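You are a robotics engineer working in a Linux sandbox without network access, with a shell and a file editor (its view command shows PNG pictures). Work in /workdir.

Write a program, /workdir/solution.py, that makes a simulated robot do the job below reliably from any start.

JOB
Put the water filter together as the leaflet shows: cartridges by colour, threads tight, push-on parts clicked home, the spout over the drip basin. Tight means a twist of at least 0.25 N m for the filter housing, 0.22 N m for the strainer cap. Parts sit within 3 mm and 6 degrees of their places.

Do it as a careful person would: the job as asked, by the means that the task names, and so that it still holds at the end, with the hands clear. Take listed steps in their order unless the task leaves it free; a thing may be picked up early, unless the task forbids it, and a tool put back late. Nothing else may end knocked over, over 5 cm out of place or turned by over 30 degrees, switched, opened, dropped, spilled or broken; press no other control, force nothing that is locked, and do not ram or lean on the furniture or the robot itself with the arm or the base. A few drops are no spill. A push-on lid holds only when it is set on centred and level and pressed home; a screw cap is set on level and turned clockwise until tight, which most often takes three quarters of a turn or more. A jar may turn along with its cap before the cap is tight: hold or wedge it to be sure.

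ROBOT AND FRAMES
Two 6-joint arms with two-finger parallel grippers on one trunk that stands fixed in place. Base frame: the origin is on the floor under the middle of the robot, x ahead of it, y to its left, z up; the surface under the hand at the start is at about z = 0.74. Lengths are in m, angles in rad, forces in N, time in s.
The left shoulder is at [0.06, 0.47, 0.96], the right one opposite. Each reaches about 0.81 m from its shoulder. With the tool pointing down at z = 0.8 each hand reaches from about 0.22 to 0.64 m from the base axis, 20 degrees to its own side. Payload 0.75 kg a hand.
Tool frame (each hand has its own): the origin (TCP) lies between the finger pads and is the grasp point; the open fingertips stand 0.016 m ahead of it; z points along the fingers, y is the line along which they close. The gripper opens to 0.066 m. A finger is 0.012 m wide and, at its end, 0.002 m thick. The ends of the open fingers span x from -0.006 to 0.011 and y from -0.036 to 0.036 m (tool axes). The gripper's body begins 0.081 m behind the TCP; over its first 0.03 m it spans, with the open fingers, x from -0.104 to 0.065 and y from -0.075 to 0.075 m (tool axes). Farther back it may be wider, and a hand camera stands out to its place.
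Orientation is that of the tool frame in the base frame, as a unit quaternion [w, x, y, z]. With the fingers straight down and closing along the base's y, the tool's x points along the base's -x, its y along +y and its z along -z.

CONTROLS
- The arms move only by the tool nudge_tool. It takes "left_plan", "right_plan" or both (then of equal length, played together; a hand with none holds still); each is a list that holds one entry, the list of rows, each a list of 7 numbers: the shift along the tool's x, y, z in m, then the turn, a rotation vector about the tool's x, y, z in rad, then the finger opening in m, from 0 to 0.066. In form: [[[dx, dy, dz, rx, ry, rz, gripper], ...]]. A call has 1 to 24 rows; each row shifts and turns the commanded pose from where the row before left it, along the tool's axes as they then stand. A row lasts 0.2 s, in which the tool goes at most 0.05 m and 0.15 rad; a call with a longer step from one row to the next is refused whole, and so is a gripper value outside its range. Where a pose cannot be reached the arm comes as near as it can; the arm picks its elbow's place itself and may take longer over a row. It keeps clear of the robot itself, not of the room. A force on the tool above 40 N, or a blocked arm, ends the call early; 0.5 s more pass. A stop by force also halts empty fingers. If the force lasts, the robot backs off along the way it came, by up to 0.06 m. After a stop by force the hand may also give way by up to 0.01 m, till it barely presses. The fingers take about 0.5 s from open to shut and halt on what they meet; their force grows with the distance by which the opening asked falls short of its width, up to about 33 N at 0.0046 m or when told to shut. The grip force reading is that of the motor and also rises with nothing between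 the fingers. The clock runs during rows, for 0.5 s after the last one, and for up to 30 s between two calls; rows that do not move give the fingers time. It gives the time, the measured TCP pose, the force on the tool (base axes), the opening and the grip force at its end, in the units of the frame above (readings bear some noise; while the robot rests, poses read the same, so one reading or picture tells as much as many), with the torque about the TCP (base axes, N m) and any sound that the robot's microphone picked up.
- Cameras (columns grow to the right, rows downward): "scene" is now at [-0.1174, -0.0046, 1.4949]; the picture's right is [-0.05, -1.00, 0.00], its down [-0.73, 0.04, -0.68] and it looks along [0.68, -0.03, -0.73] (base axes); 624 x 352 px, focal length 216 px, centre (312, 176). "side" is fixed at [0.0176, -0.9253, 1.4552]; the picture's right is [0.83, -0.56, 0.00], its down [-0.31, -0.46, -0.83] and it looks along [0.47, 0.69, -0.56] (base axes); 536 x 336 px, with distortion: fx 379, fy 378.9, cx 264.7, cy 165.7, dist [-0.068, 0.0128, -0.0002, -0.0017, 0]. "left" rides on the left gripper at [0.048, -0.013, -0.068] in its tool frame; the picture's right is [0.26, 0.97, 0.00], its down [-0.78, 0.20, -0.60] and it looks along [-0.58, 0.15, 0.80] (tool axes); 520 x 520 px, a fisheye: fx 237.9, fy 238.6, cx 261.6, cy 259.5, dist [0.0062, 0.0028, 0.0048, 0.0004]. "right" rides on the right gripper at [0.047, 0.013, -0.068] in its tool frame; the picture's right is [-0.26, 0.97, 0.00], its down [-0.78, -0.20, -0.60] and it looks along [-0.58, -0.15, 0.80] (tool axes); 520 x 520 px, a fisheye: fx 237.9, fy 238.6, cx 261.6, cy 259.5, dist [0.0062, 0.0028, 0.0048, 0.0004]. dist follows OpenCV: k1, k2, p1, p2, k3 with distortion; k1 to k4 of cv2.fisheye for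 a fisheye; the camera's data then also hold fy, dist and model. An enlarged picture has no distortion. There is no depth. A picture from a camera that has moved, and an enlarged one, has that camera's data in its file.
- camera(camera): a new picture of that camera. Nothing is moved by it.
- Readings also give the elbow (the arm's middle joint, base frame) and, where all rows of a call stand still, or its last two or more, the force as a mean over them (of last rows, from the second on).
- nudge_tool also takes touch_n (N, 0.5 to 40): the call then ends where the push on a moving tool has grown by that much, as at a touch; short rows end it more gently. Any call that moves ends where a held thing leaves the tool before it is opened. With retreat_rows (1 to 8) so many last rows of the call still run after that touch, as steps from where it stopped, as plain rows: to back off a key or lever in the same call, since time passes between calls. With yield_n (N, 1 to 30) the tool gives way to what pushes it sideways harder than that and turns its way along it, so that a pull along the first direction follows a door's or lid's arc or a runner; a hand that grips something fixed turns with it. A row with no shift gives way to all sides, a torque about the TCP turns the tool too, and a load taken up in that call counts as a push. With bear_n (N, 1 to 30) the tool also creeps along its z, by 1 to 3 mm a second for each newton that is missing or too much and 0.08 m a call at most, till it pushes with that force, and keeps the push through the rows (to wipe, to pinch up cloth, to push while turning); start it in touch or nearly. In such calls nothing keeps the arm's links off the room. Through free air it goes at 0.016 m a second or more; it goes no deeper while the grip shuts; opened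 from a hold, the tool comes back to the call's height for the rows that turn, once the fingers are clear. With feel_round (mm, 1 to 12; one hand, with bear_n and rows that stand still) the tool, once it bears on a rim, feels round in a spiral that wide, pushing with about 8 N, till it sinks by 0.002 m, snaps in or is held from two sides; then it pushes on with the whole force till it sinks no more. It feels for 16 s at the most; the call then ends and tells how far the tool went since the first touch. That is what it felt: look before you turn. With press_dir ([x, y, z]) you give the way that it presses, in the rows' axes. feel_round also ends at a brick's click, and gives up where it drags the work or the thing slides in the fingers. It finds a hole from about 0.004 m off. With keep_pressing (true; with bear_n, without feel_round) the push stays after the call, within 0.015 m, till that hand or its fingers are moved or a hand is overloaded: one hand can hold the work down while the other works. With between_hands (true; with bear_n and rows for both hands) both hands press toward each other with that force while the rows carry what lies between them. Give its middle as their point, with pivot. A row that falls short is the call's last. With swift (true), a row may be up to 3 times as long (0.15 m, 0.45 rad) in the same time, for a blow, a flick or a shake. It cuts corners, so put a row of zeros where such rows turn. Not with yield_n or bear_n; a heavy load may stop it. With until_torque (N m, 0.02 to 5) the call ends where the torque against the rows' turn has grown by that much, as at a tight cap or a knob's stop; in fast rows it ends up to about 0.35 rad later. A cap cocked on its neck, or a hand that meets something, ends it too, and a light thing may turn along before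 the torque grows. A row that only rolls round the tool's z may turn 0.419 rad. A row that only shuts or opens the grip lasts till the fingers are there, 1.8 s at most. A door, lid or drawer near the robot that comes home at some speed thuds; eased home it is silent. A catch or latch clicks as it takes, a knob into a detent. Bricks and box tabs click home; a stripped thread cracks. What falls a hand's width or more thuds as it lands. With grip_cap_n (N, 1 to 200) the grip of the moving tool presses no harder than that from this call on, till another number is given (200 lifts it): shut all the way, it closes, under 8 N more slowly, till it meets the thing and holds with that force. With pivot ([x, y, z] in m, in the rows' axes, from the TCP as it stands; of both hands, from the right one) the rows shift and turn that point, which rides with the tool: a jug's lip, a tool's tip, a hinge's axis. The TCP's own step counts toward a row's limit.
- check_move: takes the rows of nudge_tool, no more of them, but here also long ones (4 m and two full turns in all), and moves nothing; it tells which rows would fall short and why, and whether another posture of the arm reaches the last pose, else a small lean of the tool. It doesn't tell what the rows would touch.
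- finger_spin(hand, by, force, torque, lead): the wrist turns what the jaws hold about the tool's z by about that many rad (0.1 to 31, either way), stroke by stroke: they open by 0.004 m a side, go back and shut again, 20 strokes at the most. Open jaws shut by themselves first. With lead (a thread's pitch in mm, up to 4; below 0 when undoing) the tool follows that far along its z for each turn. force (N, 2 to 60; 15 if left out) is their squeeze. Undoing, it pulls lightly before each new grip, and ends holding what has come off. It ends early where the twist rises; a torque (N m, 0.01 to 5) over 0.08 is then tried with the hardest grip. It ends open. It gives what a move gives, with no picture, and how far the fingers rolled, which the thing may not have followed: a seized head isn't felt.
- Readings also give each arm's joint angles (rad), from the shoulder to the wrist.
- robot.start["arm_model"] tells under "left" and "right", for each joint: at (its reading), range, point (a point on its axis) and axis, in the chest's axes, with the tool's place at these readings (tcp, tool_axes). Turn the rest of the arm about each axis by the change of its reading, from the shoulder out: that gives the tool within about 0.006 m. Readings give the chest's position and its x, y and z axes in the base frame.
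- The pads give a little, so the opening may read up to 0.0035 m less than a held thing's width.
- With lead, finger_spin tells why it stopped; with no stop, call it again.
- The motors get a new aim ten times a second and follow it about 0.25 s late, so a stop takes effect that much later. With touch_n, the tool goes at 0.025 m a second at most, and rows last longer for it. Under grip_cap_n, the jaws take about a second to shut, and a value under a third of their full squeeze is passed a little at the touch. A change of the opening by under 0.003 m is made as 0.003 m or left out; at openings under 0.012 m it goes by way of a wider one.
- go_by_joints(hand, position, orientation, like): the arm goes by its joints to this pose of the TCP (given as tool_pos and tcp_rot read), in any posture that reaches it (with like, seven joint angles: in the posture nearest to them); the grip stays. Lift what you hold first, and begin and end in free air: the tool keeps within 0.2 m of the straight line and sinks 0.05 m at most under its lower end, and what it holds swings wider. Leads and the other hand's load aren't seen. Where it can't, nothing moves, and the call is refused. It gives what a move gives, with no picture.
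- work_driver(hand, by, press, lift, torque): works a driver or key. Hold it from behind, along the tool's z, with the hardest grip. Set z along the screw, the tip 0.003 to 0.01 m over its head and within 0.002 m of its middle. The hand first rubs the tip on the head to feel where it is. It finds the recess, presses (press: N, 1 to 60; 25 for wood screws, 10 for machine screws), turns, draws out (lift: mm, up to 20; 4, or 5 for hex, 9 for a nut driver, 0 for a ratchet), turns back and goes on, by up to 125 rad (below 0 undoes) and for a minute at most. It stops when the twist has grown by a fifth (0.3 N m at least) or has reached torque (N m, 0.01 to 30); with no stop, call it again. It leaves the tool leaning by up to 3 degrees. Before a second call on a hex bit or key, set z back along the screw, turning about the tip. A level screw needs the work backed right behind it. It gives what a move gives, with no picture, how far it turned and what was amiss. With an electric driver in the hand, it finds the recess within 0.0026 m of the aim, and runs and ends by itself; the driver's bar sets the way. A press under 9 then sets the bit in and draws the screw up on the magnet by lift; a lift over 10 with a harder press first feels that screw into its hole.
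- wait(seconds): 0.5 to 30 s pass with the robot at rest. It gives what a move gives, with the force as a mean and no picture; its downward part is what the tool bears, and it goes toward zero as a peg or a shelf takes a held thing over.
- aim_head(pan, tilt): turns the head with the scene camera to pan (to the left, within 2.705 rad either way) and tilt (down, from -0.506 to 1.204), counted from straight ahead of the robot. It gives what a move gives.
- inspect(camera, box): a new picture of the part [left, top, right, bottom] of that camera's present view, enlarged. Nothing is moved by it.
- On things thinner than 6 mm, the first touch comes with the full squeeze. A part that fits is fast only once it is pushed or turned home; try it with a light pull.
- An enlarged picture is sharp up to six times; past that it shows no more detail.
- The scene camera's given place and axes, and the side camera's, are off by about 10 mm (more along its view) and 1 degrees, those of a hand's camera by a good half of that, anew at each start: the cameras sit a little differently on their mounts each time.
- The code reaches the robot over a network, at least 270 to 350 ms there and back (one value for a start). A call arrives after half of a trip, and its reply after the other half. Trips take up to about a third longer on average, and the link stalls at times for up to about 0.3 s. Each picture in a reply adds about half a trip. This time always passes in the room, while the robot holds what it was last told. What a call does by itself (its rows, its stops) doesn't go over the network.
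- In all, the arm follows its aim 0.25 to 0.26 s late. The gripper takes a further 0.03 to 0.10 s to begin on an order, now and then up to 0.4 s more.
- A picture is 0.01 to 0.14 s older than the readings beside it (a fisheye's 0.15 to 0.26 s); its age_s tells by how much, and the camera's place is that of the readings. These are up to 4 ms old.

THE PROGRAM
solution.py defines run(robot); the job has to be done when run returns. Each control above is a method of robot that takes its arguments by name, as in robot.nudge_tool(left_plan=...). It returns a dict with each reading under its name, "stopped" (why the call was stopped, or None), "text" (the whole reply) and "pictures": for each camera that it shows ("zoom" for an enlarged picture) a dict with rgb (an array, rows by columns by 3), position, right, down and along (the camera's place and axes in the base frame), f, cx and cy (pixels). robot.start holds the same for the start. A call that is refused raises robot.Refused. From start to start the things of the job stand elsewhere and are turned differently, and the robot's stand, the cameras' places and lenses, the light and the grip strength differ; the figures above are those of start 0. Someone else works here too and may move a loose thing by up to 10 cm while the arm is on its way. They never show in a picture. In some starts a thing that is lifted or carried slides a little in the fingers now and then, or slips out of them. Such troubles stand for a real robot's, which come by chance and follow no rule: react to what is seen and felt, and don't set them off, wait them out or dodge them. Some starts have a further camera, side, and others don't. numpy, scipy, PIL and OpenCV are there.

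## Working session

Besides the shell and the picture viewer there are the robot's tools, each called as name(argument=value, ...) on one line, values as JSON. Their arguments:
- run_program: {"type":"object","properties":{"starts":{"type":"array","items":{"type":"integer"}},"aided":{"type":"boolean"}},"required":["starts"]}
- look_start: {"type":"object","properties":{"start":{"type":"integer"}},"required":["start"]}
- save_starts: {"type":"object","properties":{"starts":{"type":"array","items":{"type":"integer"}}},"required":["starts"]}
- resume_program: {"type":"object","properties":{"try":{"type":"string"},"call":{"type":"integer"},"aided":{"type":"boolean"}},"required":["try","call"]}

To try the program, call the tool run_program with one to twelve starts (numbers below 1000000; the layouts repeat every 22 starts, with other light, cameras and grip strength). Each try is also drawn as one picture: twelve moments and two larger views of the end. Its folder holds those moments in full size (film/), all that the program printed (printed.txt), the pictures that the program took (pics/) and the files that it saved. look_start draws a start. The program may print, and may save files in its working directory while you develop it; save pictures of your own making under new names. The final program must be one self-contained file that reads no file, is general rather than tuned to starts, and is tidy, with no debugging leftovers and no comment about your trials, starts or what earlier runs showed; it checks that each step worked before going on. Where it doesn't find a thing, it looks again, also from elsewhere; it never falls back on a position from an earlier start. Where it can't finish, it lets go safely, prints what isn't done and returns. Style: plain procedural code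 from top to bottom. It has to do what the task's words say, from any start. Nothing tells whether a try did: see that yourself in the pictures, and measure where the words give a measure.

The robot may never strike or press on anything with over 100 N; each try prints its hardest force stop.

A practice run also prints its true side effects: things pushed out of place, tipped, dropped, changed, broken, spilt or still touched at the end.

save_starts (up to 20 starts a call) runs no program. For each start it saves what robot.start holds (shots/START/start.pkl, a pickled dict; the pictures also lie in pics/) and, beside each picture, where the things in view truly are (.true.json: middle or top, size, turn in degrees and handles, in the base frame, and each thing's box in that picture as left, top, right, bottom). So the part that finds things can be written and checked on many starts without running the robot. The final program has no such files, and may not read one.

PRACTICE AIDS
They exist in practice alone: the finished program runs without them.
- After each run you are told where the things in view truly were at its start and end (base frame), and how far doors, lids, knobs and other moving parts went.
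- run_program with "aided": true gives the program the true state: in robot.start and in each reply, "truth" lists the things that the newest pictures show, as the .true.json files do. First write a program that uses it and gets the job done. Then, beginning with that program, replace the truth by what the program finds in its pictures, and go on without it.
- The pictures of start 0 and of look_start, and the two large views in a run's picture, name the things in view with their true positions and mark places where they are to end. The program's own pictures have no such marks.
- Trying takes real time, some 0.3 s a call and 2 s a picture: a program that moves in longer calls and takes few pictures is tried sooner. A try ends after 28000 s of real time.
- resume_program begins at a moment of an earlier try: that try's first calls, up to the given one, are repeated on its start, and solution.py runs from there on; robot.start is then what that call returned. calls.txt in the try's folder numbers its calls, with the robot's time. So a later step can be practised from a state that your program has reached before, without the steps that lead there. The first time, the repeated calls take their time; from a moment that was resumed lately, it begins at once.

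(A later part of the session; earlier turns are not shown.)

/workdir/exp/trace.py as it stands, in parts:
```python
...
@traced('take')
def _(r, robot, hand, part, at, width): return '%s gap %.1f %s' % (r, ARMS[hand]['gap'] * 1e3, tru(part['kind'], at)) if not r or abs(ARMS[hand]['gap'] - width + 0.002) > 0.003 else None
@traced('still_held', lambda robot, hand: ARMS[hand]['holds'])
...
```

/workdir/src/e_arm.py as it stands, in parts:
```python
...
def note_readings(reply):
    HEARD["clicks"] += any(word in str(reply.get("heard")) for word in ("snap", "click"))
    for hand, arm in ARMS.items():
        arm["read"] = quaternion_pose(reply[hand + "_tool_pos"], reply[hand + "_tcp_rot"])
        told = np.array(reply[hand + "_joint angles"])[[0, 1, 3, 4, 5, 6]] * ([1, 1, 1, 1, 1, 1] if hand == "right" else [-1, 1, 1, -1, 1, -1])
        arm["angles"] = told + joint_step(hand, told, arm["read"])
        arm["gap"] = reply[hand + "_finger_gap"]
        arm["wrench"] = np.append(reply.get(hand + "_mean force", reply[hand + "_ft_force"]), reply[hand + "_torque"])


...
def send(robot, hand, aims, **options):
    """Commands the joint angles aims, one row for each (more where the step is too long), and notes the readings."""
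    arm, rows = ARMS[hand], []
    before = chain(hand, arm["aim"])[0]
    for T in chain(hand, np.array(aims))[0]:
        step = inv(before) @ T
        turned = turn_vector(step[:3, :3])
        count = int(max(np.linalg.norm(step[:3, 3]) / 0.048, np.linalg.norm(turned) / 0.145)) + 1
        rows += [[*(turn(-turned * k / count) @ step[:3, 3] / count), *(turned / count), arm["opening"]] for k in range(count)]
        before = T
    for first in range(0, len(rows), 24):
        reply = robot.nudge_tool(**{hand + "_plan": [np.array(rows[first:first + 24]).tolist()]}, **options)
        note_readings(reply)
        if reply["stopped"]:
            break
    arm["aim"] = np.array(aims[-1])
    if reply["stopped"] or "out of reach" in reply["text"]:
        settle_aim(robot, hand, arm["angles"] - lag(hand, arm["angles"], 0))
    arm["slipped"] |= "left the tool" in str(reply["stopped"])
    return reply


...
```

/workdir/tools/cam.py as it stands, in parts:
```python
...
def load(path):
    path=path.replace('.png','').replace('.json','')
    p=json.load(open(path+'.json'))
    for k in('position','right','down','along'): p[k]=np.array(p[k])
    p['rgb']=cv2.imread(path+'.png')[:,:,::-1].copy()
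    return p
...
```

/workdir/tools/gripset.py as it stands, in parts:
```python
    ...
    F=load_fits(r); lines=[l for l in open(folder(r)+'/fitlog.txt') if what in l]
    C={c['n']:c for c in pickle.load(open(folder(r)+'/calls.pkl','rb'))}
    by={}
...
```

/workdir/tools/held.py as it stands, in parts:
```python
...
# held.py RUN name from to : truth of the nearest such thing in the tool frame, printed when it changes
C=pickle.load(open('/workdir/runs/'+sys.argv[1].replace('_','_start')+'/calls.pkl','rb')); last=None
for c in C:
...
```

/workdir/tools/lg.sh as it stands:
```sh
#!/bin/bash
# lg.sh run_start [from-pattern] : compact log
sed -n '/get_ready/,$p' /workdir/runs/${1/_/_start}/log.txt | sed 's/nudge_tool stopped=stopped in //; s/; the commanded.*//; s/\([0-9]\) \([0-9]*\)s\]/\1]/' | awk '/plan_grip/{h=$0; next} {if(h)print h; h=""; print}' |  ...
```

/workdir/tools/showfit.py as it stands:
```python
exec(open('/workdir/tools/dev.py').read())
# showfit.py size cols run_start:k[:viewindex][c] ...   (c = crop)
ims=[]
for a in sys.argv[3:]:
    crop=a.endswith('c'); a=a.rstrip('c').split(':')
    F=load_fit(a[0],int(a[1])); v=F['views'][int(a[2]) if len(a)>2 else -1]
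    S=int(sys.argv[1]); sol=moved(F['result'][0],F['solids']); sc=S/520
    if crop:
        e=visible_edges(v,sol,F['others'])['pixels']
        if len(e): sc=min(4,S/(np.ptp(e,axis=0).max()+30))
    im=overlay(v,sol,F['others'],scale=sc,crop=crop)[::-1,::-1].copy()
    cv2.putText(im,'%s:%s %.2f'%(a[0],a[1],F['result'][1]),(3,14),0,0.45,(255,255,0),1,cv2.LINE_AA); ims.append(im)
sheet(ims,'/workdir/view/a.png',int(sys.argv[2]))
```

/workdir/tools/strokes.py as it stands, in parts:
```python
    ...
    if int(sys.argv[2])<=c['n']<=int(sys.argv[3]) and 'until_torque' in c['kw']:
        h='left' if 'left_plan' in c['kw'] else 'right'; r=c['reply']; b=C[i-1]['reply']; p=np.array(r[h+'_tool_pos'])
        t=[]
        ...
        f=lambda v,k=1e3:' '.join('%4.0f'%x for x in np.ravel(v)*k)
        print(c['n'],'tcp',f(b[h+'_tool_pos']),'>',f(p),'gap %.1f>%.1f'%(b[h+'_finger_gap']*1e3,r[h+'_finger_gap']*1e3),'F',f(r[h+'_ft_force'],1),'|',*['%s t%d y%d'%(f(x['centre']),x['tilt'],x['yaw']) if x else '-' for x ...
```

```bash
cd /workdir; cat > tools/track.py <<'EOF'
import pickle,sys,numpy as np
# track.py RUN name from to : tool and the nearest such thing, each nudge
C=pickle.load(open('/workdir/runs/'+sys.argv[1].replace('_','_start')+'/calls.pkl','rb'))
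f=lambda v,k=1e3:' '.join('%4.0f'%x for x in np.ravel(v)*k)
for c in C:
    r=c['reply']
    if int(sys.argv[3])<=c['n']<=int(sys.argv[4]) and c['name']=='nudge_tool':
        h='left' if 'left_plan' in c['kw'] else 'right'; p=np.array(r[h+'_tool_pos'])
        ts=[t for t in r.get('truth') or [] if sys.argv[2] in t['name']]
        t=min(ts,key=lambda t:np.linalg.norm(t['centre']-p+[0,0,.04])) if ts else None
        print(c['n'],h[0],'r%-2d'%len(c['kw'][h+'_plan'][0]),f(p),'gap %.1f'%(r[h+'_finger_gap']*1e3),'F',f(r[h+'_ft_force'],1),'|','%s t%d y%d'%(f(t['centre']),t['tilt'],t['yaw']) if t else '-',(r['stopped'] or '')[:40],r.get('heard') or '')
EOF
python3 tools/track.py 025_113 "filter housing" 413 423; echo; python3 tools/track.py 025_113 "filter housing" 316 330; for s in 110 111 112 116 124; do grep screwed_down runs/025_start$s/log.txt | cut -c1-190; done
```

```text
413 l r3   543  104  950 gap 65.7 F    5   -6    1 |  561  114  852 t0 y119  
414 l r5   557  108  925 gap 65.7 F   -6    4    1 |  561  114  852 t0 y119  
415 l r2   557  109  919 gap 65.7 F    8   -9    1 |  561  114  852 t0 y119  
416 l r3   558  110  924 gap 65.7 F   -3    2   -2 |  561  114  852 t0 y119  
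417 l r2   558  110  924 gap 65.7 F    5   -5   -0 |  561  114  852 t0 y119  
418 l r2   558  110  926 gap 36.6 F   -9    8   -4 |  560  115  855 t0 y120  
419 l r16  562  115  920 gap 36.6 F  -14    6   -1 |  564  118  854 t0 y-7  
420 l r2   563  116  917 gap 65.7 F   11   -5    1 |  560  114  843 t0 y-10  
422 l r17  555  108  926 gap 65.7 F  -10   12   -1 |  560  114  843 t0 y-10  
423 l r2   555  108  927 gap 36.3 F   -8    9   -0 |  560  114  843 t0 y-10  

316 l r5   550   23  928 gap 65.7 F  -10   14   -0 |  559   30  852 t0 y148  
317 l r3   550   23  926 gap 65.7 F   -5    8    1 |  559   30  852 t0 y148  
318 l r2   550   23  923 gap 65.7 F    4   -5    2 |  559   30  852 t0 y148  
319 l r2   550   25  925 gap 65.7 F   -9   13    0 |  559   30  852 t0 y148  
320 l r2   550   23  925 gap 36.6 F   -9   12    1 |  559   31  852 t0 y147  
321 l r14  557   32  916 gap 36.6 F  -14    8    1 |  559   31  851 t0 y43  
322 l r2   562   36  912 gap 65.7 F    6   -3   -0 |  559   31  851 t0 y42  
324 l r14  550   21  924 gap 65.7 F   -9   14   -0 |  559   31  851 t0 y43  
325 l r2   551   22  924 gap 36.3 F    0    1    4 |  559   30  851 t0 y42  
326 l r13  557   32  915 gap 36.3 F  -18   10    2 |  559   30  850 t0 y-62  
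327 l r2   560   34  912 gap 66.0 F   11   -6    0 |  559   30  850 t0 y-62  
329 l r15  550   21  925 gap 66.0 F   -9   14   -1 |  559   30  850 t0 y-62  
330 l r2   550   22  925 gap 36.6 F   -9   12    0 |  559   30  850 t0 y-63  
[374 779s] screwed_down 7.8 after 95:12 95:8 95:13 95:15 95:10 96:9 95:10 96:16 96:10 95:14 95:10 38!:-51 1!:-60 base (-3.0 2.4) 0.3 true 559 -19 843 t0 y157
[496 1038s] screwed_down 7.4 after 120:10 120:11 120:11 120:11 120:16 119:11 119:14 120:13 119:13 33!:-44 3!:-74 base (2.0 3.8) -0.5 true 562 67 843 t0 y7
[615 1291s] screwed_down 8.0 after 127:14 128:8 128:9 128:13 128:11 128:8 128:9 129:10 64!:-52 22!:-50 base (2.1 4.2) -0.2 true 561 -102 843 t0 y-84
[762 1560s] screwed_down 5.8 after 87:16 87:10 87:10 87:10 87:13 87:13 86:9 86:9 87:13 86:14 86:12 85:25 39!:-23 11!:-20 base (9.0 6.1) -1.2 true 483 13 797 t0 y-164
[407 902s] screwed_down 7.5 after 88:14 87:10 88:12 87:13 88:12 88:15 88:14 88:16 87:9 88:14 88:14 88:8 20!:-47 3!:-59 base (0.6 -0.4) -0.2 true 560 -20 843 t0 y123
[500 1110s] screwed_down 7.9 after 120:11 120:8 120:13 120:8 120:12 120:7 120:13 120:5 120:49 2!:-28 1!:-56 base (4.5 0.9) -1.5 true 566 65 843 t0 y122
[615 1361s] screwed_down 7.3 after 120:13 119:13 119:11 119:10 119:12 119:13 120:11 119:13 119:32 5!:-21 8!:-15 base (4.9 0.3) -1.2 true 563 -105 843 t0 y-175
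[742 1612s] screwed_down 5.7 after 88:18 87:11 87:13 87:12 87:12 87:16 87:14 87:8 87:11 88:9 88:11 88:12 30!:-19 4!:-28 base (6.8 -0.4) -1.1 true 479 7 797 t0 y-34
[375 844s] screwed_down 8.1 after 119:12 120:9 120:15 120:11 119:11 120:11 120:12 120:16 120:33 2!:-61 2!:-65 base (0.1 0.9) 0.0 true 560 -70 843 t0 y135
[476 1061s] screwed_down 8.1 after 96:17 96:9 95:13 95:16 95:12 95:7 95:11 95:11 95:9 95:14 95:9 31!:-56 11!:-57 base (2.8 -0.1) -1.1 true 564 14 843 t0 y164
[588 1313s] screwed_down 8.0 after 143:13 143:11 143:12 143:13 143:14 143:12 143:12 86!:-63 1!:-54 base (3.8 1.6) -0.7 true 563 -155 843 t0 y-108
[731 1587s] screwed_down 5.4 after 103:13 103:14 103:17 103:17 102:11 102:17 102:13 102:16 102:14 101:17 71!:-28 14!:-16 base (8.9 0.3) -1.1 true 481 -42 797 t0 y97
[394 876s] screwed_down 8.8 after 87:10 87:7 87:11 88:16 88:14 88:16 88:13 88:16 88:14 88:12 88:20 88:15 13!:-47 8!:-56 base (2.6 2.5) -0.8 true 562 32 843 t0 y123
[480 1089s] screwed_down 8.0 after 121:15 120:11 120:5 120:12 120:7 120:5 120:8 120:9 119!:-69 4!:-96 base (4.1 4.0) -1.0 true 565 118 843 t0 y123
[577 1304s] screwed_down 7.5 after 104:14 103:10 104:14 103:12 104:12 104:10 104:16 103:13 103:12 103:9 43!:-7 12!:-60 base (5.2 3.1) -0.9 true 563 -52 843 t0 y-178
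[707 1555s] screwed_down 5.6 after 95:3 95:7 95:6 95:6 95:6 95:8 96:5 96:9 96:6 96:11 95:6 30!:-21 1!:-27 base (5.1 4.0) -1.0 true 479 58 797 t0 y55
[358 782s] screwed_down 7.8 after 119:12 119:9 119:13 119:8 119:9 119:10 119:10 119:15 118:12 17!:-27 15!:-23 base (-0.8 1.0) -0.3 true 559 80 843 t0 y156
[438 971s] screwed_down 7.1 after 144:8 144:9 144:12 144:12 144:8 144:11 144:9 86!:-48 2!:-52 base (0.1 1.5) -0.5 true 561 165 843 t0 y-146
[576 1258s] screwed_down 8.4 after 72:11 71:11 72:12 72:12 72:12 72:11 71:12 71:9 72:13 71:11 71:7 72:9 72:12 72:9 71!:-28 19!:-47 base (2.0 0.8) -0.1 true 560 -4 843 t0 y-154
[691 1498s] screwed_down 5.6 after 128:7 128:9 128:13 128:5 128:12 128:9 128:7 128:9 128:24 13!:-32 14!:-26 base (0.4 2.2) -0.2 true 474 106 797 t0 y96
```

```bash
cd /workdir; tools/lg.sh 025_110 130 | sed -n '/mount_part basin/,/mount_part grid/p' | awk 'NR<34 || !/lower/' | head -70
```

```text
[931] mount_part basin True =====
[931] plan_grip grid (546 -586 750) right w12 0/47 via None c0.3
[951] lower 0/-41 c6 2.7 of 9 (-0.1 2.4 24.4)(-1.6 -0.4 16.3)(4.8 -0.8 2.7) 
[956] seated False (-1.6 1.5 5.3) t10.9 turn -90 true 493 -191 800 t11 y-1
[959] seated False (-1.2 1.5 5.1) t10.8 turn -91 true 493 -191 800 t11 y-1
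[959] plan_grip grid (490 -198 801)t10 right w12 5/13 via None c0.6
[984] lower 14/-18 c12 7.5 of 9 (-0.8 1.9 22.4)(-1.7 0.8 16.0)(1.9 0.7 7.5) true 490 -191 804 t2 y0
[993] lower 15/-20 c7 7.6 of 9 (-1.3 4.3 24.3)(-3.5 -0.6 13.2)(1.5 -0.6 7.6) true 490 -192 804 t1 y-1
[1000] lower 16/-20 c4 3.3 of 9 (-1.3 3.9 21.8)(-0.5 -0.0 18.2)(5.4 -1.9 3.3) true 494 -191 800 t11 y1
[1004] see_grip (0.8 -0.0 -0.8)(-1.4 12.2 -2.5)
[1015] lower 28/-23 c13 8.4 of 9 (0.9 3.4 22.6)(-0.6 0.7 14.6)(3.0 -0.7 8.4) true 490 -191 804 t1 y0
[1030] lower 29/-23 c13 7.3 of 9 (0.2 3.0 23.1)(-0.2 -0.2 17.4)(3.2 -0.4 7.3) true 490 -191 803 t3 y0
[1039] lower 32/-24 c7 8.5 of 9 (0.7 3.3 23.4)(-0.0 0.4 16.0)(2.7 0.1 8.5) true 489 -190 804 t2 y-1
[1048] lower 34/-24 c7 9.7 of 9 (-1.4 3.7 23.1)(-2.3 -0.5 15.3)(1.8 -0.9 9.7) true 488 -193 804 t0 y-1
[1057] lower 34/-24 c7 8.5 of 9 (0.7 2.2 22.5)(-0.7 0.7 16.2)(2.3 -0.8 8.5) true 491 -190 804 t2 y-1
[1066] lower 36/-25 c7 8.0 of 9 (1.0 5.5 23.3)(1.0 -0.7 17.6)(5.1 -1.9 8.0) true 492 -192 803 t4 y-1
[1070] see_grip (-0.1 -0.0 -0.2)(-0.2 3.5 -0.1)
[1078] lower 40/-25 c10 9.6 of 9 (1.2 2.2 22.5)(-0.2 1.1 15.8)(2.8 -0.2 9.6) true 489 -189 804 t0 y-1
[1087] lower 40/-25 c7 9.2 of 9 (0.5 3.3 22.7)(-0.7 0.9 16.6)(2.9 0.4 9.2) true 488 -190 804 t0 y0
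[1093] lower 40/-25 c4 8.9 of 9 (0.7 5.5 23.8)(0.1 0.4 17.0)(3.5 -0.3 8.9) true 491 -191 804 t1 y-1
[1099] lower 41/-25 c4 9.1 of 9 (2.2 3.3 22.7)(1.6 -0.2 15.6)(3.7 -0.6 9.1) true 491 -191 804 t1 y-1
[1108] lower 42/-24 c7 8.4 of 9 (0.9 5.0 22.9)(0.2 0.6 17.0)(3.1 -0.1 8.4) true 488 -192 803 t3 y0
[1117] lower 45/-26 c7 8.8 of 9 (-0.1 4.9 22.6)(-0.8 -1.2 14.8)(2.3 -1.2 8.8) true 492 -191 804 t1 y-1
[1126] lower 47/-25 c7 9.7 of 9 (1.2 4.2 22.2)(-0.5 -0.8 15.5)(3.0 -0.8 9.7) true 491 -192 804 t0 y-1
[1132] lower 47/-25 c4 9.6 of 9 (2.7 0.6 24.9)(1.5 -1.0 16.6)(4.1 -1.4 9.6) true 490 -190 804 t0 y-1
[1144] lower 47/-25 c10 9.5 of 9 (0.3 3.2 22.8)(-1.0 -1.0 14.5)(2.4 -1.0 9.5) true 488 -193 804 t0 y-1
[1153] lower 48/-25 c7 9.7 of 9 (0.4 3.7 22.1)(-1.4 0.6 14.1)(3.1 -0.8 9.7) true 491 -189 804 t0 y-2
[1162] lower 49/-26 c7 9.4 of 9 (-0.3 3.0 22.6)(-1.0 -1.3 14.1)(1.6 -1.4 9.4) true 487 -192 804 t0 y-2
[1171] lower 49/-25 c7 9.6 of 9 (1.9 3.8 23.8)(1.2 -0.5 17.4)(3.8 -0.7 9.6) true 492 -190 804 t0 y-2
[1187] put_down (303 71 750)
[1187] plan_grip grid (303 71 750) right w12 14/-5 via None c0.6
[1203] lower 14/-5 c6 9.0 of 9 (-1.9 4.5 25.3)(-1.6 -0.5 16.8)(2.6 -0.3 9.0) true 493 -192 803 t4 y90
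[1212] lower 17/-6 c7 8.2 of 9 (-1.2 3.2 23.6)(-2.2 -0.6 14.4)(1.9 -0.4 8.2) true 491 -192 804 t2 y89
[1342] line_up NONE
[1357] put_down (298 68 750)
[1357] plan_grip grid (298 68 750) right w12 14/-21 via None c0.7
[1422] see_base (1.8 9.9 -3.3) (1.6 -1.1 0.7)
[1422] line_up NONE
[1434] put_down (302 61 750)
[1434] plan_grip grid (302 61 750) right w12 7/-5 via None c0.6
[1445] see_base HIDDEN
[1448] see_base (-3.2 -10.2 -2.1) (-0.6 0.4 -0.6)
[1657] put_down (294 75 750)
[1657] plan_grip grid (294 75 750) right w12 14/-21 via None c0.7
[1671] see_grip (-0.2 -0.5 0.2)(0.0 0.4 4.0)
[1867] see_base HIDDEN
[1879] see_base HIDDEN
[1882] see_base HIDDEN
[1891] see_base HIDDEN
[1897] see_base HIDDEN
[1900] see_base HIDDEN
[1903] see_base HIDDEN
[1906] see_base HIDDEN
[1912] see_base HIDDEN
[1915] see_base HIDDEN
[1929] put_down (303 62 750)
[1929] plan_grip grid (303 62 750) right w12 7/9 via None c0.6
[1943] see_grip (-3.2 -0.5 0.8)(-0.2 -0.2 0.3)
[1954] see_grip (1.0 0.1 -1.6)(-0.7 12.4 -2.3)
[1987] see_grip (0.6 -0.1 -0.8)(-1.5 11.1 -0.7)
[2234] see_grip (0.1 0.1 0.1)(1.6 3.3 0.4)
[2246] put_down (301 74 750)
[2246] plan_grip grid (301 74 750) right w12 14/-6 via None c0.6
[2401] seated True (-0.0 0.7 0.7) t0.1 turn -91 true 495 -191 795 t0 y-1 bias (-3.6 2.4 -4.1)
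[2401] mount_part grid True =====
```

```bash
cd /workdir; python3 tools/track.py 025_110 "grid" 944 953; python3 tools/track.py 025_110 "grid" 1040 1058; python3 tools/track.py 025_110 "basin" 1048 1048;  grep "call 94[6-9] \|call 1046 \|call 1055 " runs/025_start110/fitlog.txt | cut -c1-130; for s in 111 112 116 124; do tools/lg.sh 025_$s 130 | sed -n '/mount_part basin/,/mount_part grid/p' | grep "lower\|seated"; done
```

```text
946 r r9   492 -188  836 gap 10.6 F    1    2    3 |  488 -190  821 t0 y-2  
949 r r4   492 -190  827 gap 10.6 F   -4   -2    3 |  489 -193  813 t0 y-2  
950 r r6   496 -189  818 gap 10.6 F   -3   -2    7 |  491 -191  803 t3 y-1  
951 r r5   498 -188  814 gap 10.7 F   -1   -1   13 |  493 -190  800 t11 y-1  
952 r r2   498 -188  814 gap 10.7 F    3    3    4 |  493 -190  800 t11 y-1  
953 r r2   497 -188  813 gap 29.7 F    4    3    1 |  493 -191  800 t11 y-1  
1040 r r7   482 -189  845 gap 10.6 F   -0    1   -5 |  487 -192  831 t2 y-1  
1041 r r8   482 -185  832 gap 10.6 F    1    2    3 |  487 -188  818 t1 y-1  
1044 r r9   478 -188  832 gap 10.6 F    1    1    2 |  483 -191  817 t0 y-1  
1047 r r4   480 -192  824 gap 10.6 F   -2   -1    3 |  485 -194  810 t1 y-1  
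1048 r r6   483 -190  818 gap 10.6 F   -4   -3   11 |  488 -193  804 t0 y-1  
1049 r r7   481 -191  844 gap 10.6 F   -1   -0   -5 |  486 -194  830 t0 y-1  
1050 r r8   480 -187  834 gap 10.6 F    1    3    3 |  486 -189  820 t0 y-1  
1053 r r9   483 -186  832 gap 10.6 F    2    2    3 |  488 -189  817 t0 y-1  
1056 r r3   482 -188  825 gap 10.6 F   -2   -2    3 |  488 -191  811 t1 y-1  
1057 r r6   485 -188  818 gap 10.6 F   -5   -4    9 |  491 -190  804 t2 y-1  
1058 r r7   484 -190  844 gap 10.6 F   -0    0   -5 |  489 -193  830 t2 y-2  
1048 r r6   483 -190  818 gap 10.6 F   -4   -3   11 |  495 -191  784 t0 y-1  
fit 452 call 948 fit_held/laid: 15 solids share 0.48 n 1046 move [ 0.  -0.1 -0. ] [-0.   0.2 -0.2]
fit 453 call 948 fit_held/laid: 15 solids share 0.48 n 1215 move [-5.2 -0.7  0.6] [ 2.2 -5.6  0.9]
fit 454 call 948 fit_held/laid: 15 solids share 0.19 n 1433 move [ 1.3  0.6 -0.6] [ 0.6  2.7 -1.5]
fit 455 call 948 fit_held/laid: 15 solids share 0.20 n 1239 move [ 2.9  0.9 -0.9] [ 0.7 -0.9 -4.4]
fit 456 call 948 fit_held/laid: 15 solids share 0.16 n 1045 move [ 4.6  0.9 -5. ] [-0.7 -0.4  0.6]
fit 457 call 948 fit_held/laid: 15 solids share 0.20 n 1398 move [0.5 0.9 0.8] [ 2.3 -4.4 -2.8]
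fit 458 call 948 fit_held/laid: 15 solids share 0.18 n 1290 move [ 2.1 -0.  -2.5] [-2.2 -1.  -3.7]
fit 459 call 948 g/see_base: 17 solids share 0.50 n 162 move [0.4 0.1 2.1] [-0.2  0.1  0.1]
fit 460 call 948 spot/verify: 65 solids share 0.51 n 176 move [ 0.5 -1.   1.2] [ 0.2 -0.3 -0.2]
fit 461 call 948 spot/verify: 65 solids share 0.51 n 176 move [ 5.2 -5.8  1.2] [ 0.1 -0.3 -3.1]
fit 462 call 948 spot/verify: 65 solids share 0.52 n 177 move [-4.1  3.8  1.1] [ 0.1 -0.3  2.7]
fit 463 call 948 spot/verify: 65 solids share 0.49 n 184 move [13.3 -3.6  0.5] [ 0.1  0.1 -4.5]
fit 464 call 948 spot/verify: 65 solids share 0.36 n 134 move [ 8.9 -4.7  0. ] [ 0.2  0.1 -1.6]
fit 465 call 948 spot/verify: 65 solids share 0.52 n 177 move [-8.9  8.7  1.1] [ 0.1 -0.3  5.6]
fit 466 call 948 spot/verify: 65 solids share 0.14 n 182 move [ 2.  -6.1  0.1] [0.2 0.  0. ]
fit 467 call 948 spot/verify: 65 solids share 0.47 n 178 move [-15.3  10.4   1. ] [ 0.3 -0.  10. ]
fit 468 call 948 g/see_base: 17 solids share 0.50 n 161 move [0.6 1.  1.9] [-0.2  0.3  0.5]
fit 469 call 948 spot/verify: 65 solids share 0.51 n 176 move [-4.4 -0.9  1.1] [ 0.1 -0.4 -0.2]
fit 470 call 948 spot/verify: 65 solids share 0.52 n 177 move [-4.   8.7  1.1] [ 0.1 -0.3  2.7]
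fit 471 call 948 spot/verify: 65 solids share 0.51 n 176 move [ 5.2 -5.8  1.2] [ 0.1 -0.3 -3.1]
fit 472 call 948 spot/verify: 65 solids share 0.39 n 127 move [-2.4 -3.4 -0.2] [ 0.  -0.  -0.7]
fit 473 call 948 spot/verify: 65 solids share 0.47 n 178 move [-15.3  10.4   1. ] [ 0.3 -0.  10. ]
fit 474 call 948 spot/verify: 65 solids share 0.42 n 105 move [ 1.8 -0.8 -0.4] [ 0.   0.  -0.5]
fit 475 call 948 spot/verify: 65 solids share 0.43 n 109 move [ 2.8  0.4 -0.3] [ 0.2  0.  -0.8]
fit 476 call 948 spot/verify: 65 solids share 0.29 n 212 move [-4.2  0.2 -0.3] [ 0.  -0.1  3.3]
fit 477 call 948 g/see_base: 17 solids share 0.50 n 161 move [0.6 1.  1.9] [-0.2  0.3  0.5]
fit 478 call 948 see_seat/fit_part: 3 solids share 0.49 n 70 move [-0.7  0.3 -0. ] [-0.  -0.  -0.2]
fit 633 call 1046 fit_held/laid: 15 solids share 0.77 n 1152 move [-0.  0. -0.] [-0.   0.2  0. ]
fit 634 call 1046 fit_held/laid: 15 solids share 0.77 n 1152 move [-0.  0. -0.] [-0.1  0.2  0. ]
fit 635 call 1046 g/see_base: 17 solids share 0.75 n 305 move [ 0.6 -0.2  0.4] [ 0.3 -0.1  0. ]
fit 636 call 1046 see_seat/fit_part: 3 solids share 0.18 n 137 move [ 0.5 -0.6  0.1] [0.  0.  0.6]
fit 641 call 1055 fit_held/laid: 15 solids share 0.74 n 1160 move [-0.  0.  0.] [-0.1  0.1  0. ]
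fit 642 call 1055 fit_held/laid: 15 solids share 0.74 n 1161 move [-0.  0.  0.] [-0.1  0.2 -0. ]
fit 643 call 1055 g/see_base: 17 solids share 0.75 n 350 move [-0.3 -0.3  1. ] [ 0.2  0.  -0. ]
fit 644 call 1055 see_seat/fit_part: 3 solids share 0.24 n 168 move [-2.2  0.4  0.1] [-0.  -0.   1.4]
[1001] lower 0/147 c6 2.9 of 9 (-1.2 2.9 22.8)(-2.1 -0.5 15.0)(3.3 -1.6 2.9) 
[1006] seated True (1.2 0.3 0.6) t0.0 turn 0 true 492 -198 795 t0 y179 bias (-2.5 0.5 -0.2)
[936] lower 1/1 c6 7.6 of 9 (0.1 3.8 24.4)(-1.1 -0.8 15.5)(2.4 -1.1 7.6) true 491 -248 803 t4 y-179
[948] lower 5/-16 c10 9.9 of 9 (-1.8 4.9 22.4)(-3.3 -1.1 13.8)(0.7 -1.0 9.9) true 489 -250 804 t0 y179
[957] lower 5/-15 c7 6.8 of 9 (-0.9 1.7 23.7)(-2.2 0.3 15.1)(1.6 -0.3 6.8) true 490 -247 801 t8 y179
[969] lower 11/-16 c10 6.7 of 9 (-1.9 3.5 22.7)(-1.5 -0.7 15.5)(2.7 -1.7 6.7) true 491 -248 801 t7 y179
[978] lower 19/-17 c7 8.2 of 9 (-1.4 4.2 22.3)(-0.9 -0.9 15.5)(3.0 -1.3 8.2) true 491 -249 802 t5 y179
[987] lower 23/-18 c7 8.9 of 9 (-1.1 3.2 23.6)(-1.5 1.6 14.8)(2.4 -0.7 8.9) true 490 -247 804 t0 y-180
[996] lower 23/-18 c7 7.4 of 9 (-0.5 3.9 23.6)(-1.2 -1.1 16.1)(2.9 -1.4 7.4) true 489 -249 803 t4 y180
[1006] lower 27/-18 c7 4.0 of 9 (-1.8 2.9 24.4)(-2.6 -0.1 16.1)(5.4 -2.2 4.0) true 493 -248 800 t11 y180
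[1015] lower 39/-19 c7 9.7 of 9 (-0.3 3.2 23.9)(-1.0 0.8 16.1)(3.3 0.4 9.7) true 489 -247 804 t0 y179
[1024] lower 39/-19 c7 9.9 of 9 (0.0 3.6 22.6)(-1.0 0.5 13.9)(2.9 0.2 9.9) true 490 -246 804 t0 y179
[1033] lower 40/-19 c7 10.1 of 9 (0.9 2.5 22.5)(0.9 0.4 17.6)(4.2 0.1 10.1) true 490 -246 804 t0 y179
[1042] lower 41/-19 c7 7.8 of 9 (0.5 4.0 23.7)(-0.1 -1.1 16.0)(3.3 -1.4 7.8) true 492 -249 802 t5 y179
[1051] lower 46/-19 c7 8.1 of 9 (-1.1 4.5 22.2)(-1.0 -0.9 16.8)(2.2 -1.7 8.1) true 490 -249 803 t4 y178
[1063] lower 52/-18 c10 7.7 of 9 (2.5 4.6 24.5)(2.6 0.3 17.1)(4.6 -0.9 7.7) true 490 -248 802 t7 y178
[1072] lower 59/-17 c7 9.7 of 9 (-0.2 1.5 22.1)(-1.6 0.8 13.4)(-0.5 -0.6 9.7) true 494 -248 804 t1 y-180
[1081] lower 58/-17 c7 10.2 of 9 (2.1 2.8 22.5)(1.0 0.0 16.2)(3.6 -1.0 10.2) true 498 -249 804 t1 y180
[1087] lower 58/-17 c4 9.8 of 9 (1.7 0.6 24.0)(0.3 -0.9 15.4)(2.4 -1.2 9.8) true 495 -247 804 t1 y180
[1093] lower 58/-18 c4 9.6 of 9 (3.1 4.8 21.1)(2.2 0.6 16.1)(4.8 0.8 9.6) true 496 -247 804 t1 y179
[1106] lower 59/-19 c10 1.4 of 9 (0.9 5.0 23.1)(-0.6 -0.5 14.6)(0.3 -2.3 1.4) 
[1111] seated True (0.6 -0.9 0.1) t0.0 turn -90 true 495 -249 795 t0 y179 bias (1.0 0.9 1.1)
[894] lower 0/-4 c6 8.4 of 9 (0.2 3.8 23.6)(-1.8 -0.7 15.7)(2.0 -1.0 8.4) true 490 -148 804 t0 y179
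[901] lower 0/-11 c4 3.5 of 9 (0.4 1.8 25.1)(-0.5 0.8 17.3)(5.2 -1.0 3.5) true 492 -145 800 t11 y-180
[910] lower 11/-27 c7 8.3 of 9 (-1.3 3.7 24.2)(-2.8 -0.8 15.0)(2.1 -1.0 8.3) true 490 -145 803 t4 y-180
[922] lower 15/-25 c10 7.1 of 9 (-1.2 3.7 23.1)(-1.7 0.1 15.7)(2.1 -0.6 7.1) true 489 -145 802 t7 y180
[931] lower 23/-28 c7 7.6 of 9 (-0.2 4.9 22.2)(-0.6 -0.3 16.0)(2.5 -0.2 7.6) true 491 -146 803 t2 y-180
[940] lower 24/-28 c7 9.0 of 9 (0.0 2.4 24.5)(-1.5 -0.4 15.6)(2.9 -0.8 9.0) true 489 -145 804 t0 y179
[946] lower 25/-28 c4 8.7 of 9 (1.1 4.7 24.9)(-0.2 0.3 16.2)(3.5 0.6 8.7) true 488 -145 804 t2 y180
[958] lower 27/-29 c10 8.4 of 9 (0.3 3.5 24.4)(0.1 -0.2 16.7)(2.3 -0.5 8.4) true 490 -145 804 t0 y179
[967] lower 27/-29 c7 9.7 of 9 (-0.8 3.9 24.8)(-0.9 -0.4 17.0)(1.8 -1.0 9.7) true 490 -148 804 t0 y178
[976] lower 27/-28 c7 7.4 of 9 (-0.2 3.4 23.4)(-1.1 -0.3 16.6)(1.9 -0.6 7.4) true 491 -145 803 t2 y179
[985] lower 29/-28 c7 7.5 of 9 (0.1 2.8 23.4)(-1.5 -0.7 15.3)(2.6 -0.7 7.5) true 491 -146 804 t2 y179
[991] lower 30/-28 c4 8.3 of 9 (-1.0 3.7 24.8)(-2.7 0.6 14.7)(1.7 0.4 8.3) true 492 -146 804 t1 y179
[1000] lower 31/-29 c7 8.4 of 9 (-0.8 3.7 22.9)(-2.6 0.1 14.3)(1.2 0.3 8.4) true 490 -147 804 t0 y179
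[1009] lower 31/-29 c7 8.9 of 9 (0.4 4.2 24.8)(-0.4 0.8 15.2)(2.3 -0.4 8.9) true 490 -148 805 t1 y179
[1018] lower 32/-28 c7 7.9 of 9 (0.0 1.4 24.9)(-1.2 0.7 16.2)(2.3 -0.0 7.9) true 493 -144 804 t0 y179
[1025] lower 31/-29 c4 -0.5 of 9 (0.9 5.8 25.0)(0.4 0.5 15.1)(4.6 0.3 -0.5) 
[1030] seated True (1.3 1.8 0.3) t0.1 turn -0 true 494 -145 795 t0 y179 bias (-2.7 0.8 -1.0)
[914] lower 7/17 c3 0.9 of 9 (0.4 3.5 23.8)(-1.5 0.4 15.2)(1.9 -0.1 0.9) 
[919] seated True (1.4 0.4 0.9) t0.1 turn -90 true 492 -99 795 t0 y180 bias (-1.3 -0.0 0.8)
```

```bash
cd /workdir; grep "call 89[12] " runs/025_start116/fitlog.txt | grep -v verify | cut -c1-130;  grep "call 93[34] " runs/025_start112/fitlog.txt | grep -v verify| cut -c1-130; grep "call 8[0-9][0-9] " runs/025_start116/fitlog.txt | grep "seated" | tail -4 | cut -c1-130; tools/lg.sh 025_116 | grep -B3 "mount_part basin"; tools/lg.sh 025_112 | grep -B3 "mount_part basin";  tools/lg.sh 025_110 | grep -B3 "mount_part basin"
```

```text
fit 467 call 892 fit_held/laid: 15 solids share 0.46 n 1142 move [ 0.  -0.1  0. ] [0.  0.1 0.1]
fit 468 call 892 fit_held/laid: 15 solids share 0.47 n 1222 move [-3.9 -0.3  0.3] [ 1.1 -7.   0. ]
fit 469 call 892 fit_held/laid: 15 solids share 0.19 n 1479 move [0.  0.5 1. ] [  1.2 -12.6  -1.8]
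fit 470 call 892 fit_held/laid: 15 solids share 0.17 n 1424 move [ 1.8 -0.3  6.4] [-1.8  2.3 -1.6]
fit 471 call 892 fit_held/laid: 15 solids share 0.19 n 1351 move [ 1.5  0.4 -0.5] [ 0.4 -8.8 -4.2]
fit 472 call 892 fit_held/laid: 15 solids share 0.16 n 1453 move [ 0.  -0.4 -0.4] [ 2.2 -1.3 -1.5]
fit 473 call 892 fit_held/laid: 15 solids share 0.21 n 1198 move [ 2.8 -1.  -3.2] [-2.1 -2.5 -4.4]
fit 474 call 892 g/see_base: 17 solids share 0.44 n 288 move [ 0.1 -0.2  0.2] [0.1 0.2 0.4]
fit 483 call 892 g/see_base: 17 solids share 0.45 n 279 move [ 0.4 -0.1  0.2] [0.  0.2 0.5]
fit 492 call 892 g/see_base: 17 solids share 0.45 n 279 move [ 0.4 -0.1  0.2] [0.  0.2 0.5]
fit 493 call 892 see_seat/fit_part: 3 solids share 0.68 n 99 move [-0.5  0.1 -0. ] [-0.  -0.  -0.1]
fit 483 call 934 fit_held/laid: 15 solids share 0.56 n 1263 move [0.1 0.  0. ] [-0.   0.2 -0. ]
fit 484 call 934 fit_held/laid: 15 solids share 0.53 n 1462 move [-3.6 -0.2  0.1] [ 0.7 -6.2  0. ]
fit 485 call 934 fit_held/laid: 15 solids share 0.24 n 1441 move [ 1.9  0.2 -4.4] [-0.8 -3.4 -2.4]
fit 486 call 934 fit_held/laid: 15 solids share 0.26 n 1328 move [4.8 1.1 3.4] [ 1.   0.1 -1.8]
fit 487 call 934 fit_held/laid: 15 solids share 0.24 n 1124 move [6.4 2.4 2.4] [-0.1  2.3 -1.5]
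fit 488 call 934 fit_held/laid: 15 solids share 0.28 n 1414 move [ 1.7  0.5 -0.8] [-0.4 -0.7 -4.8]
fit 489 call 934 fit_held/laid: 15 solids share 0.21 n 1512 move [-2.4 -1.  -6.5] [ 1.9 -1.2 -2.1]
fit 490 call 934 g/see_base: 17 solids share 0.50 n 266 move [ 0.3 -0.1  0.7] [ 0.  -0.1  0.4]
fit 499 call 934 g/see_base: 17 solids share 0.49 n 268 move [ 0.2 -0.2 -0. ] [ 0.1 -0.   0.1]
fit 508 call 934 g/see_base: 17 solids share 0.49 n 268 move [ 0.2 -0.2 -0. ] [ 0.1 -0.   0.1]
fit 509 call 934 see_seat/fit_part: 3 solids share 0.69 n 111 move [-1.5  0.2 -0.1] [ 0.  -0.  -0.4]
fit 359 call 844 seated/fit_part: 5 solids share 0.60 n 196 move [ 0.9 -0.3 -1.7] [-0.9 -0.4 -0.4]
fit 425 call 878 seated/fit_part: 3 solids share 0.60 n 415 move [-1.  -0.3 -1.4] [-0.  -0.  -0.3]
fit 426 call 878 seated/fit_part: 3 solids share 0.61 n 413 move [-2.1 -0.  -0.2] [ 1.5 -3.8  0.2]
fit 427 call 878 seated/fit_part: 3 solids share 0.61 n 411 move [-0.9  0.3 -1.4] [ 2.1 -4.1  0.2]
[853] plan_grip basin (574 -343 750) right w58 0/-18 via None c0.0
[873] lower 0/-42 c6 0.7 of 4 (-0.9 2.4 17.4)(-3.8 1.4 8.3)(-0.6 0.3 0.7) 
[878] seated True (-1.0 -0.3 -1.4) t0.0 turn 0 true 492 -148 784 t0 y89 bias (0.7 -1.0 -0.6)
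[878] mount_part basin True =====
[909] lower 7/-28 c3 4.9 of 4 (-0.3 4.6 18.6)(-1.9 -1.8 10.3)(2.7 -1.9 4.9) true 497 -248 789 t1 y179
[915] lower 7/-27 c4 0.1 of 4 (0.8 4.5 19.0)(-1.3 -0.2 9.8)(1.2 -0.9 0.1) 
[920] seated True (-0.6 -0.2 0.2) t0.1 turn -0 true 494 -248 784 t0 y179 bias (-0.1 -0.1 0.1)
[920] mount_part basin True =====
[910] plan_grip basin (518 -336 750) right w58 0/-18 via None c0.0
[926] lower 0/52 c3 -0.4 of 4 (-1.5 5.3 19.2)(-3.0 0.2 8.7)(-0.5 -0.0 -0.4) 
[931] seated True (-0.5 -0.2 -1.0) t0.0 turn 1 true 494 -193 784 t0 y-2 bias (1.1 -0.2 0.2)
[931] mount_part basin True =====
```

```bash
cd /workdir; python3 tools/showfit.py 520 3 025_116:467:1 025_116:467:0 025_116:474:0 025_116:493:1 025_116:425:1 025_110:633:1
```

```text
(no output)
```

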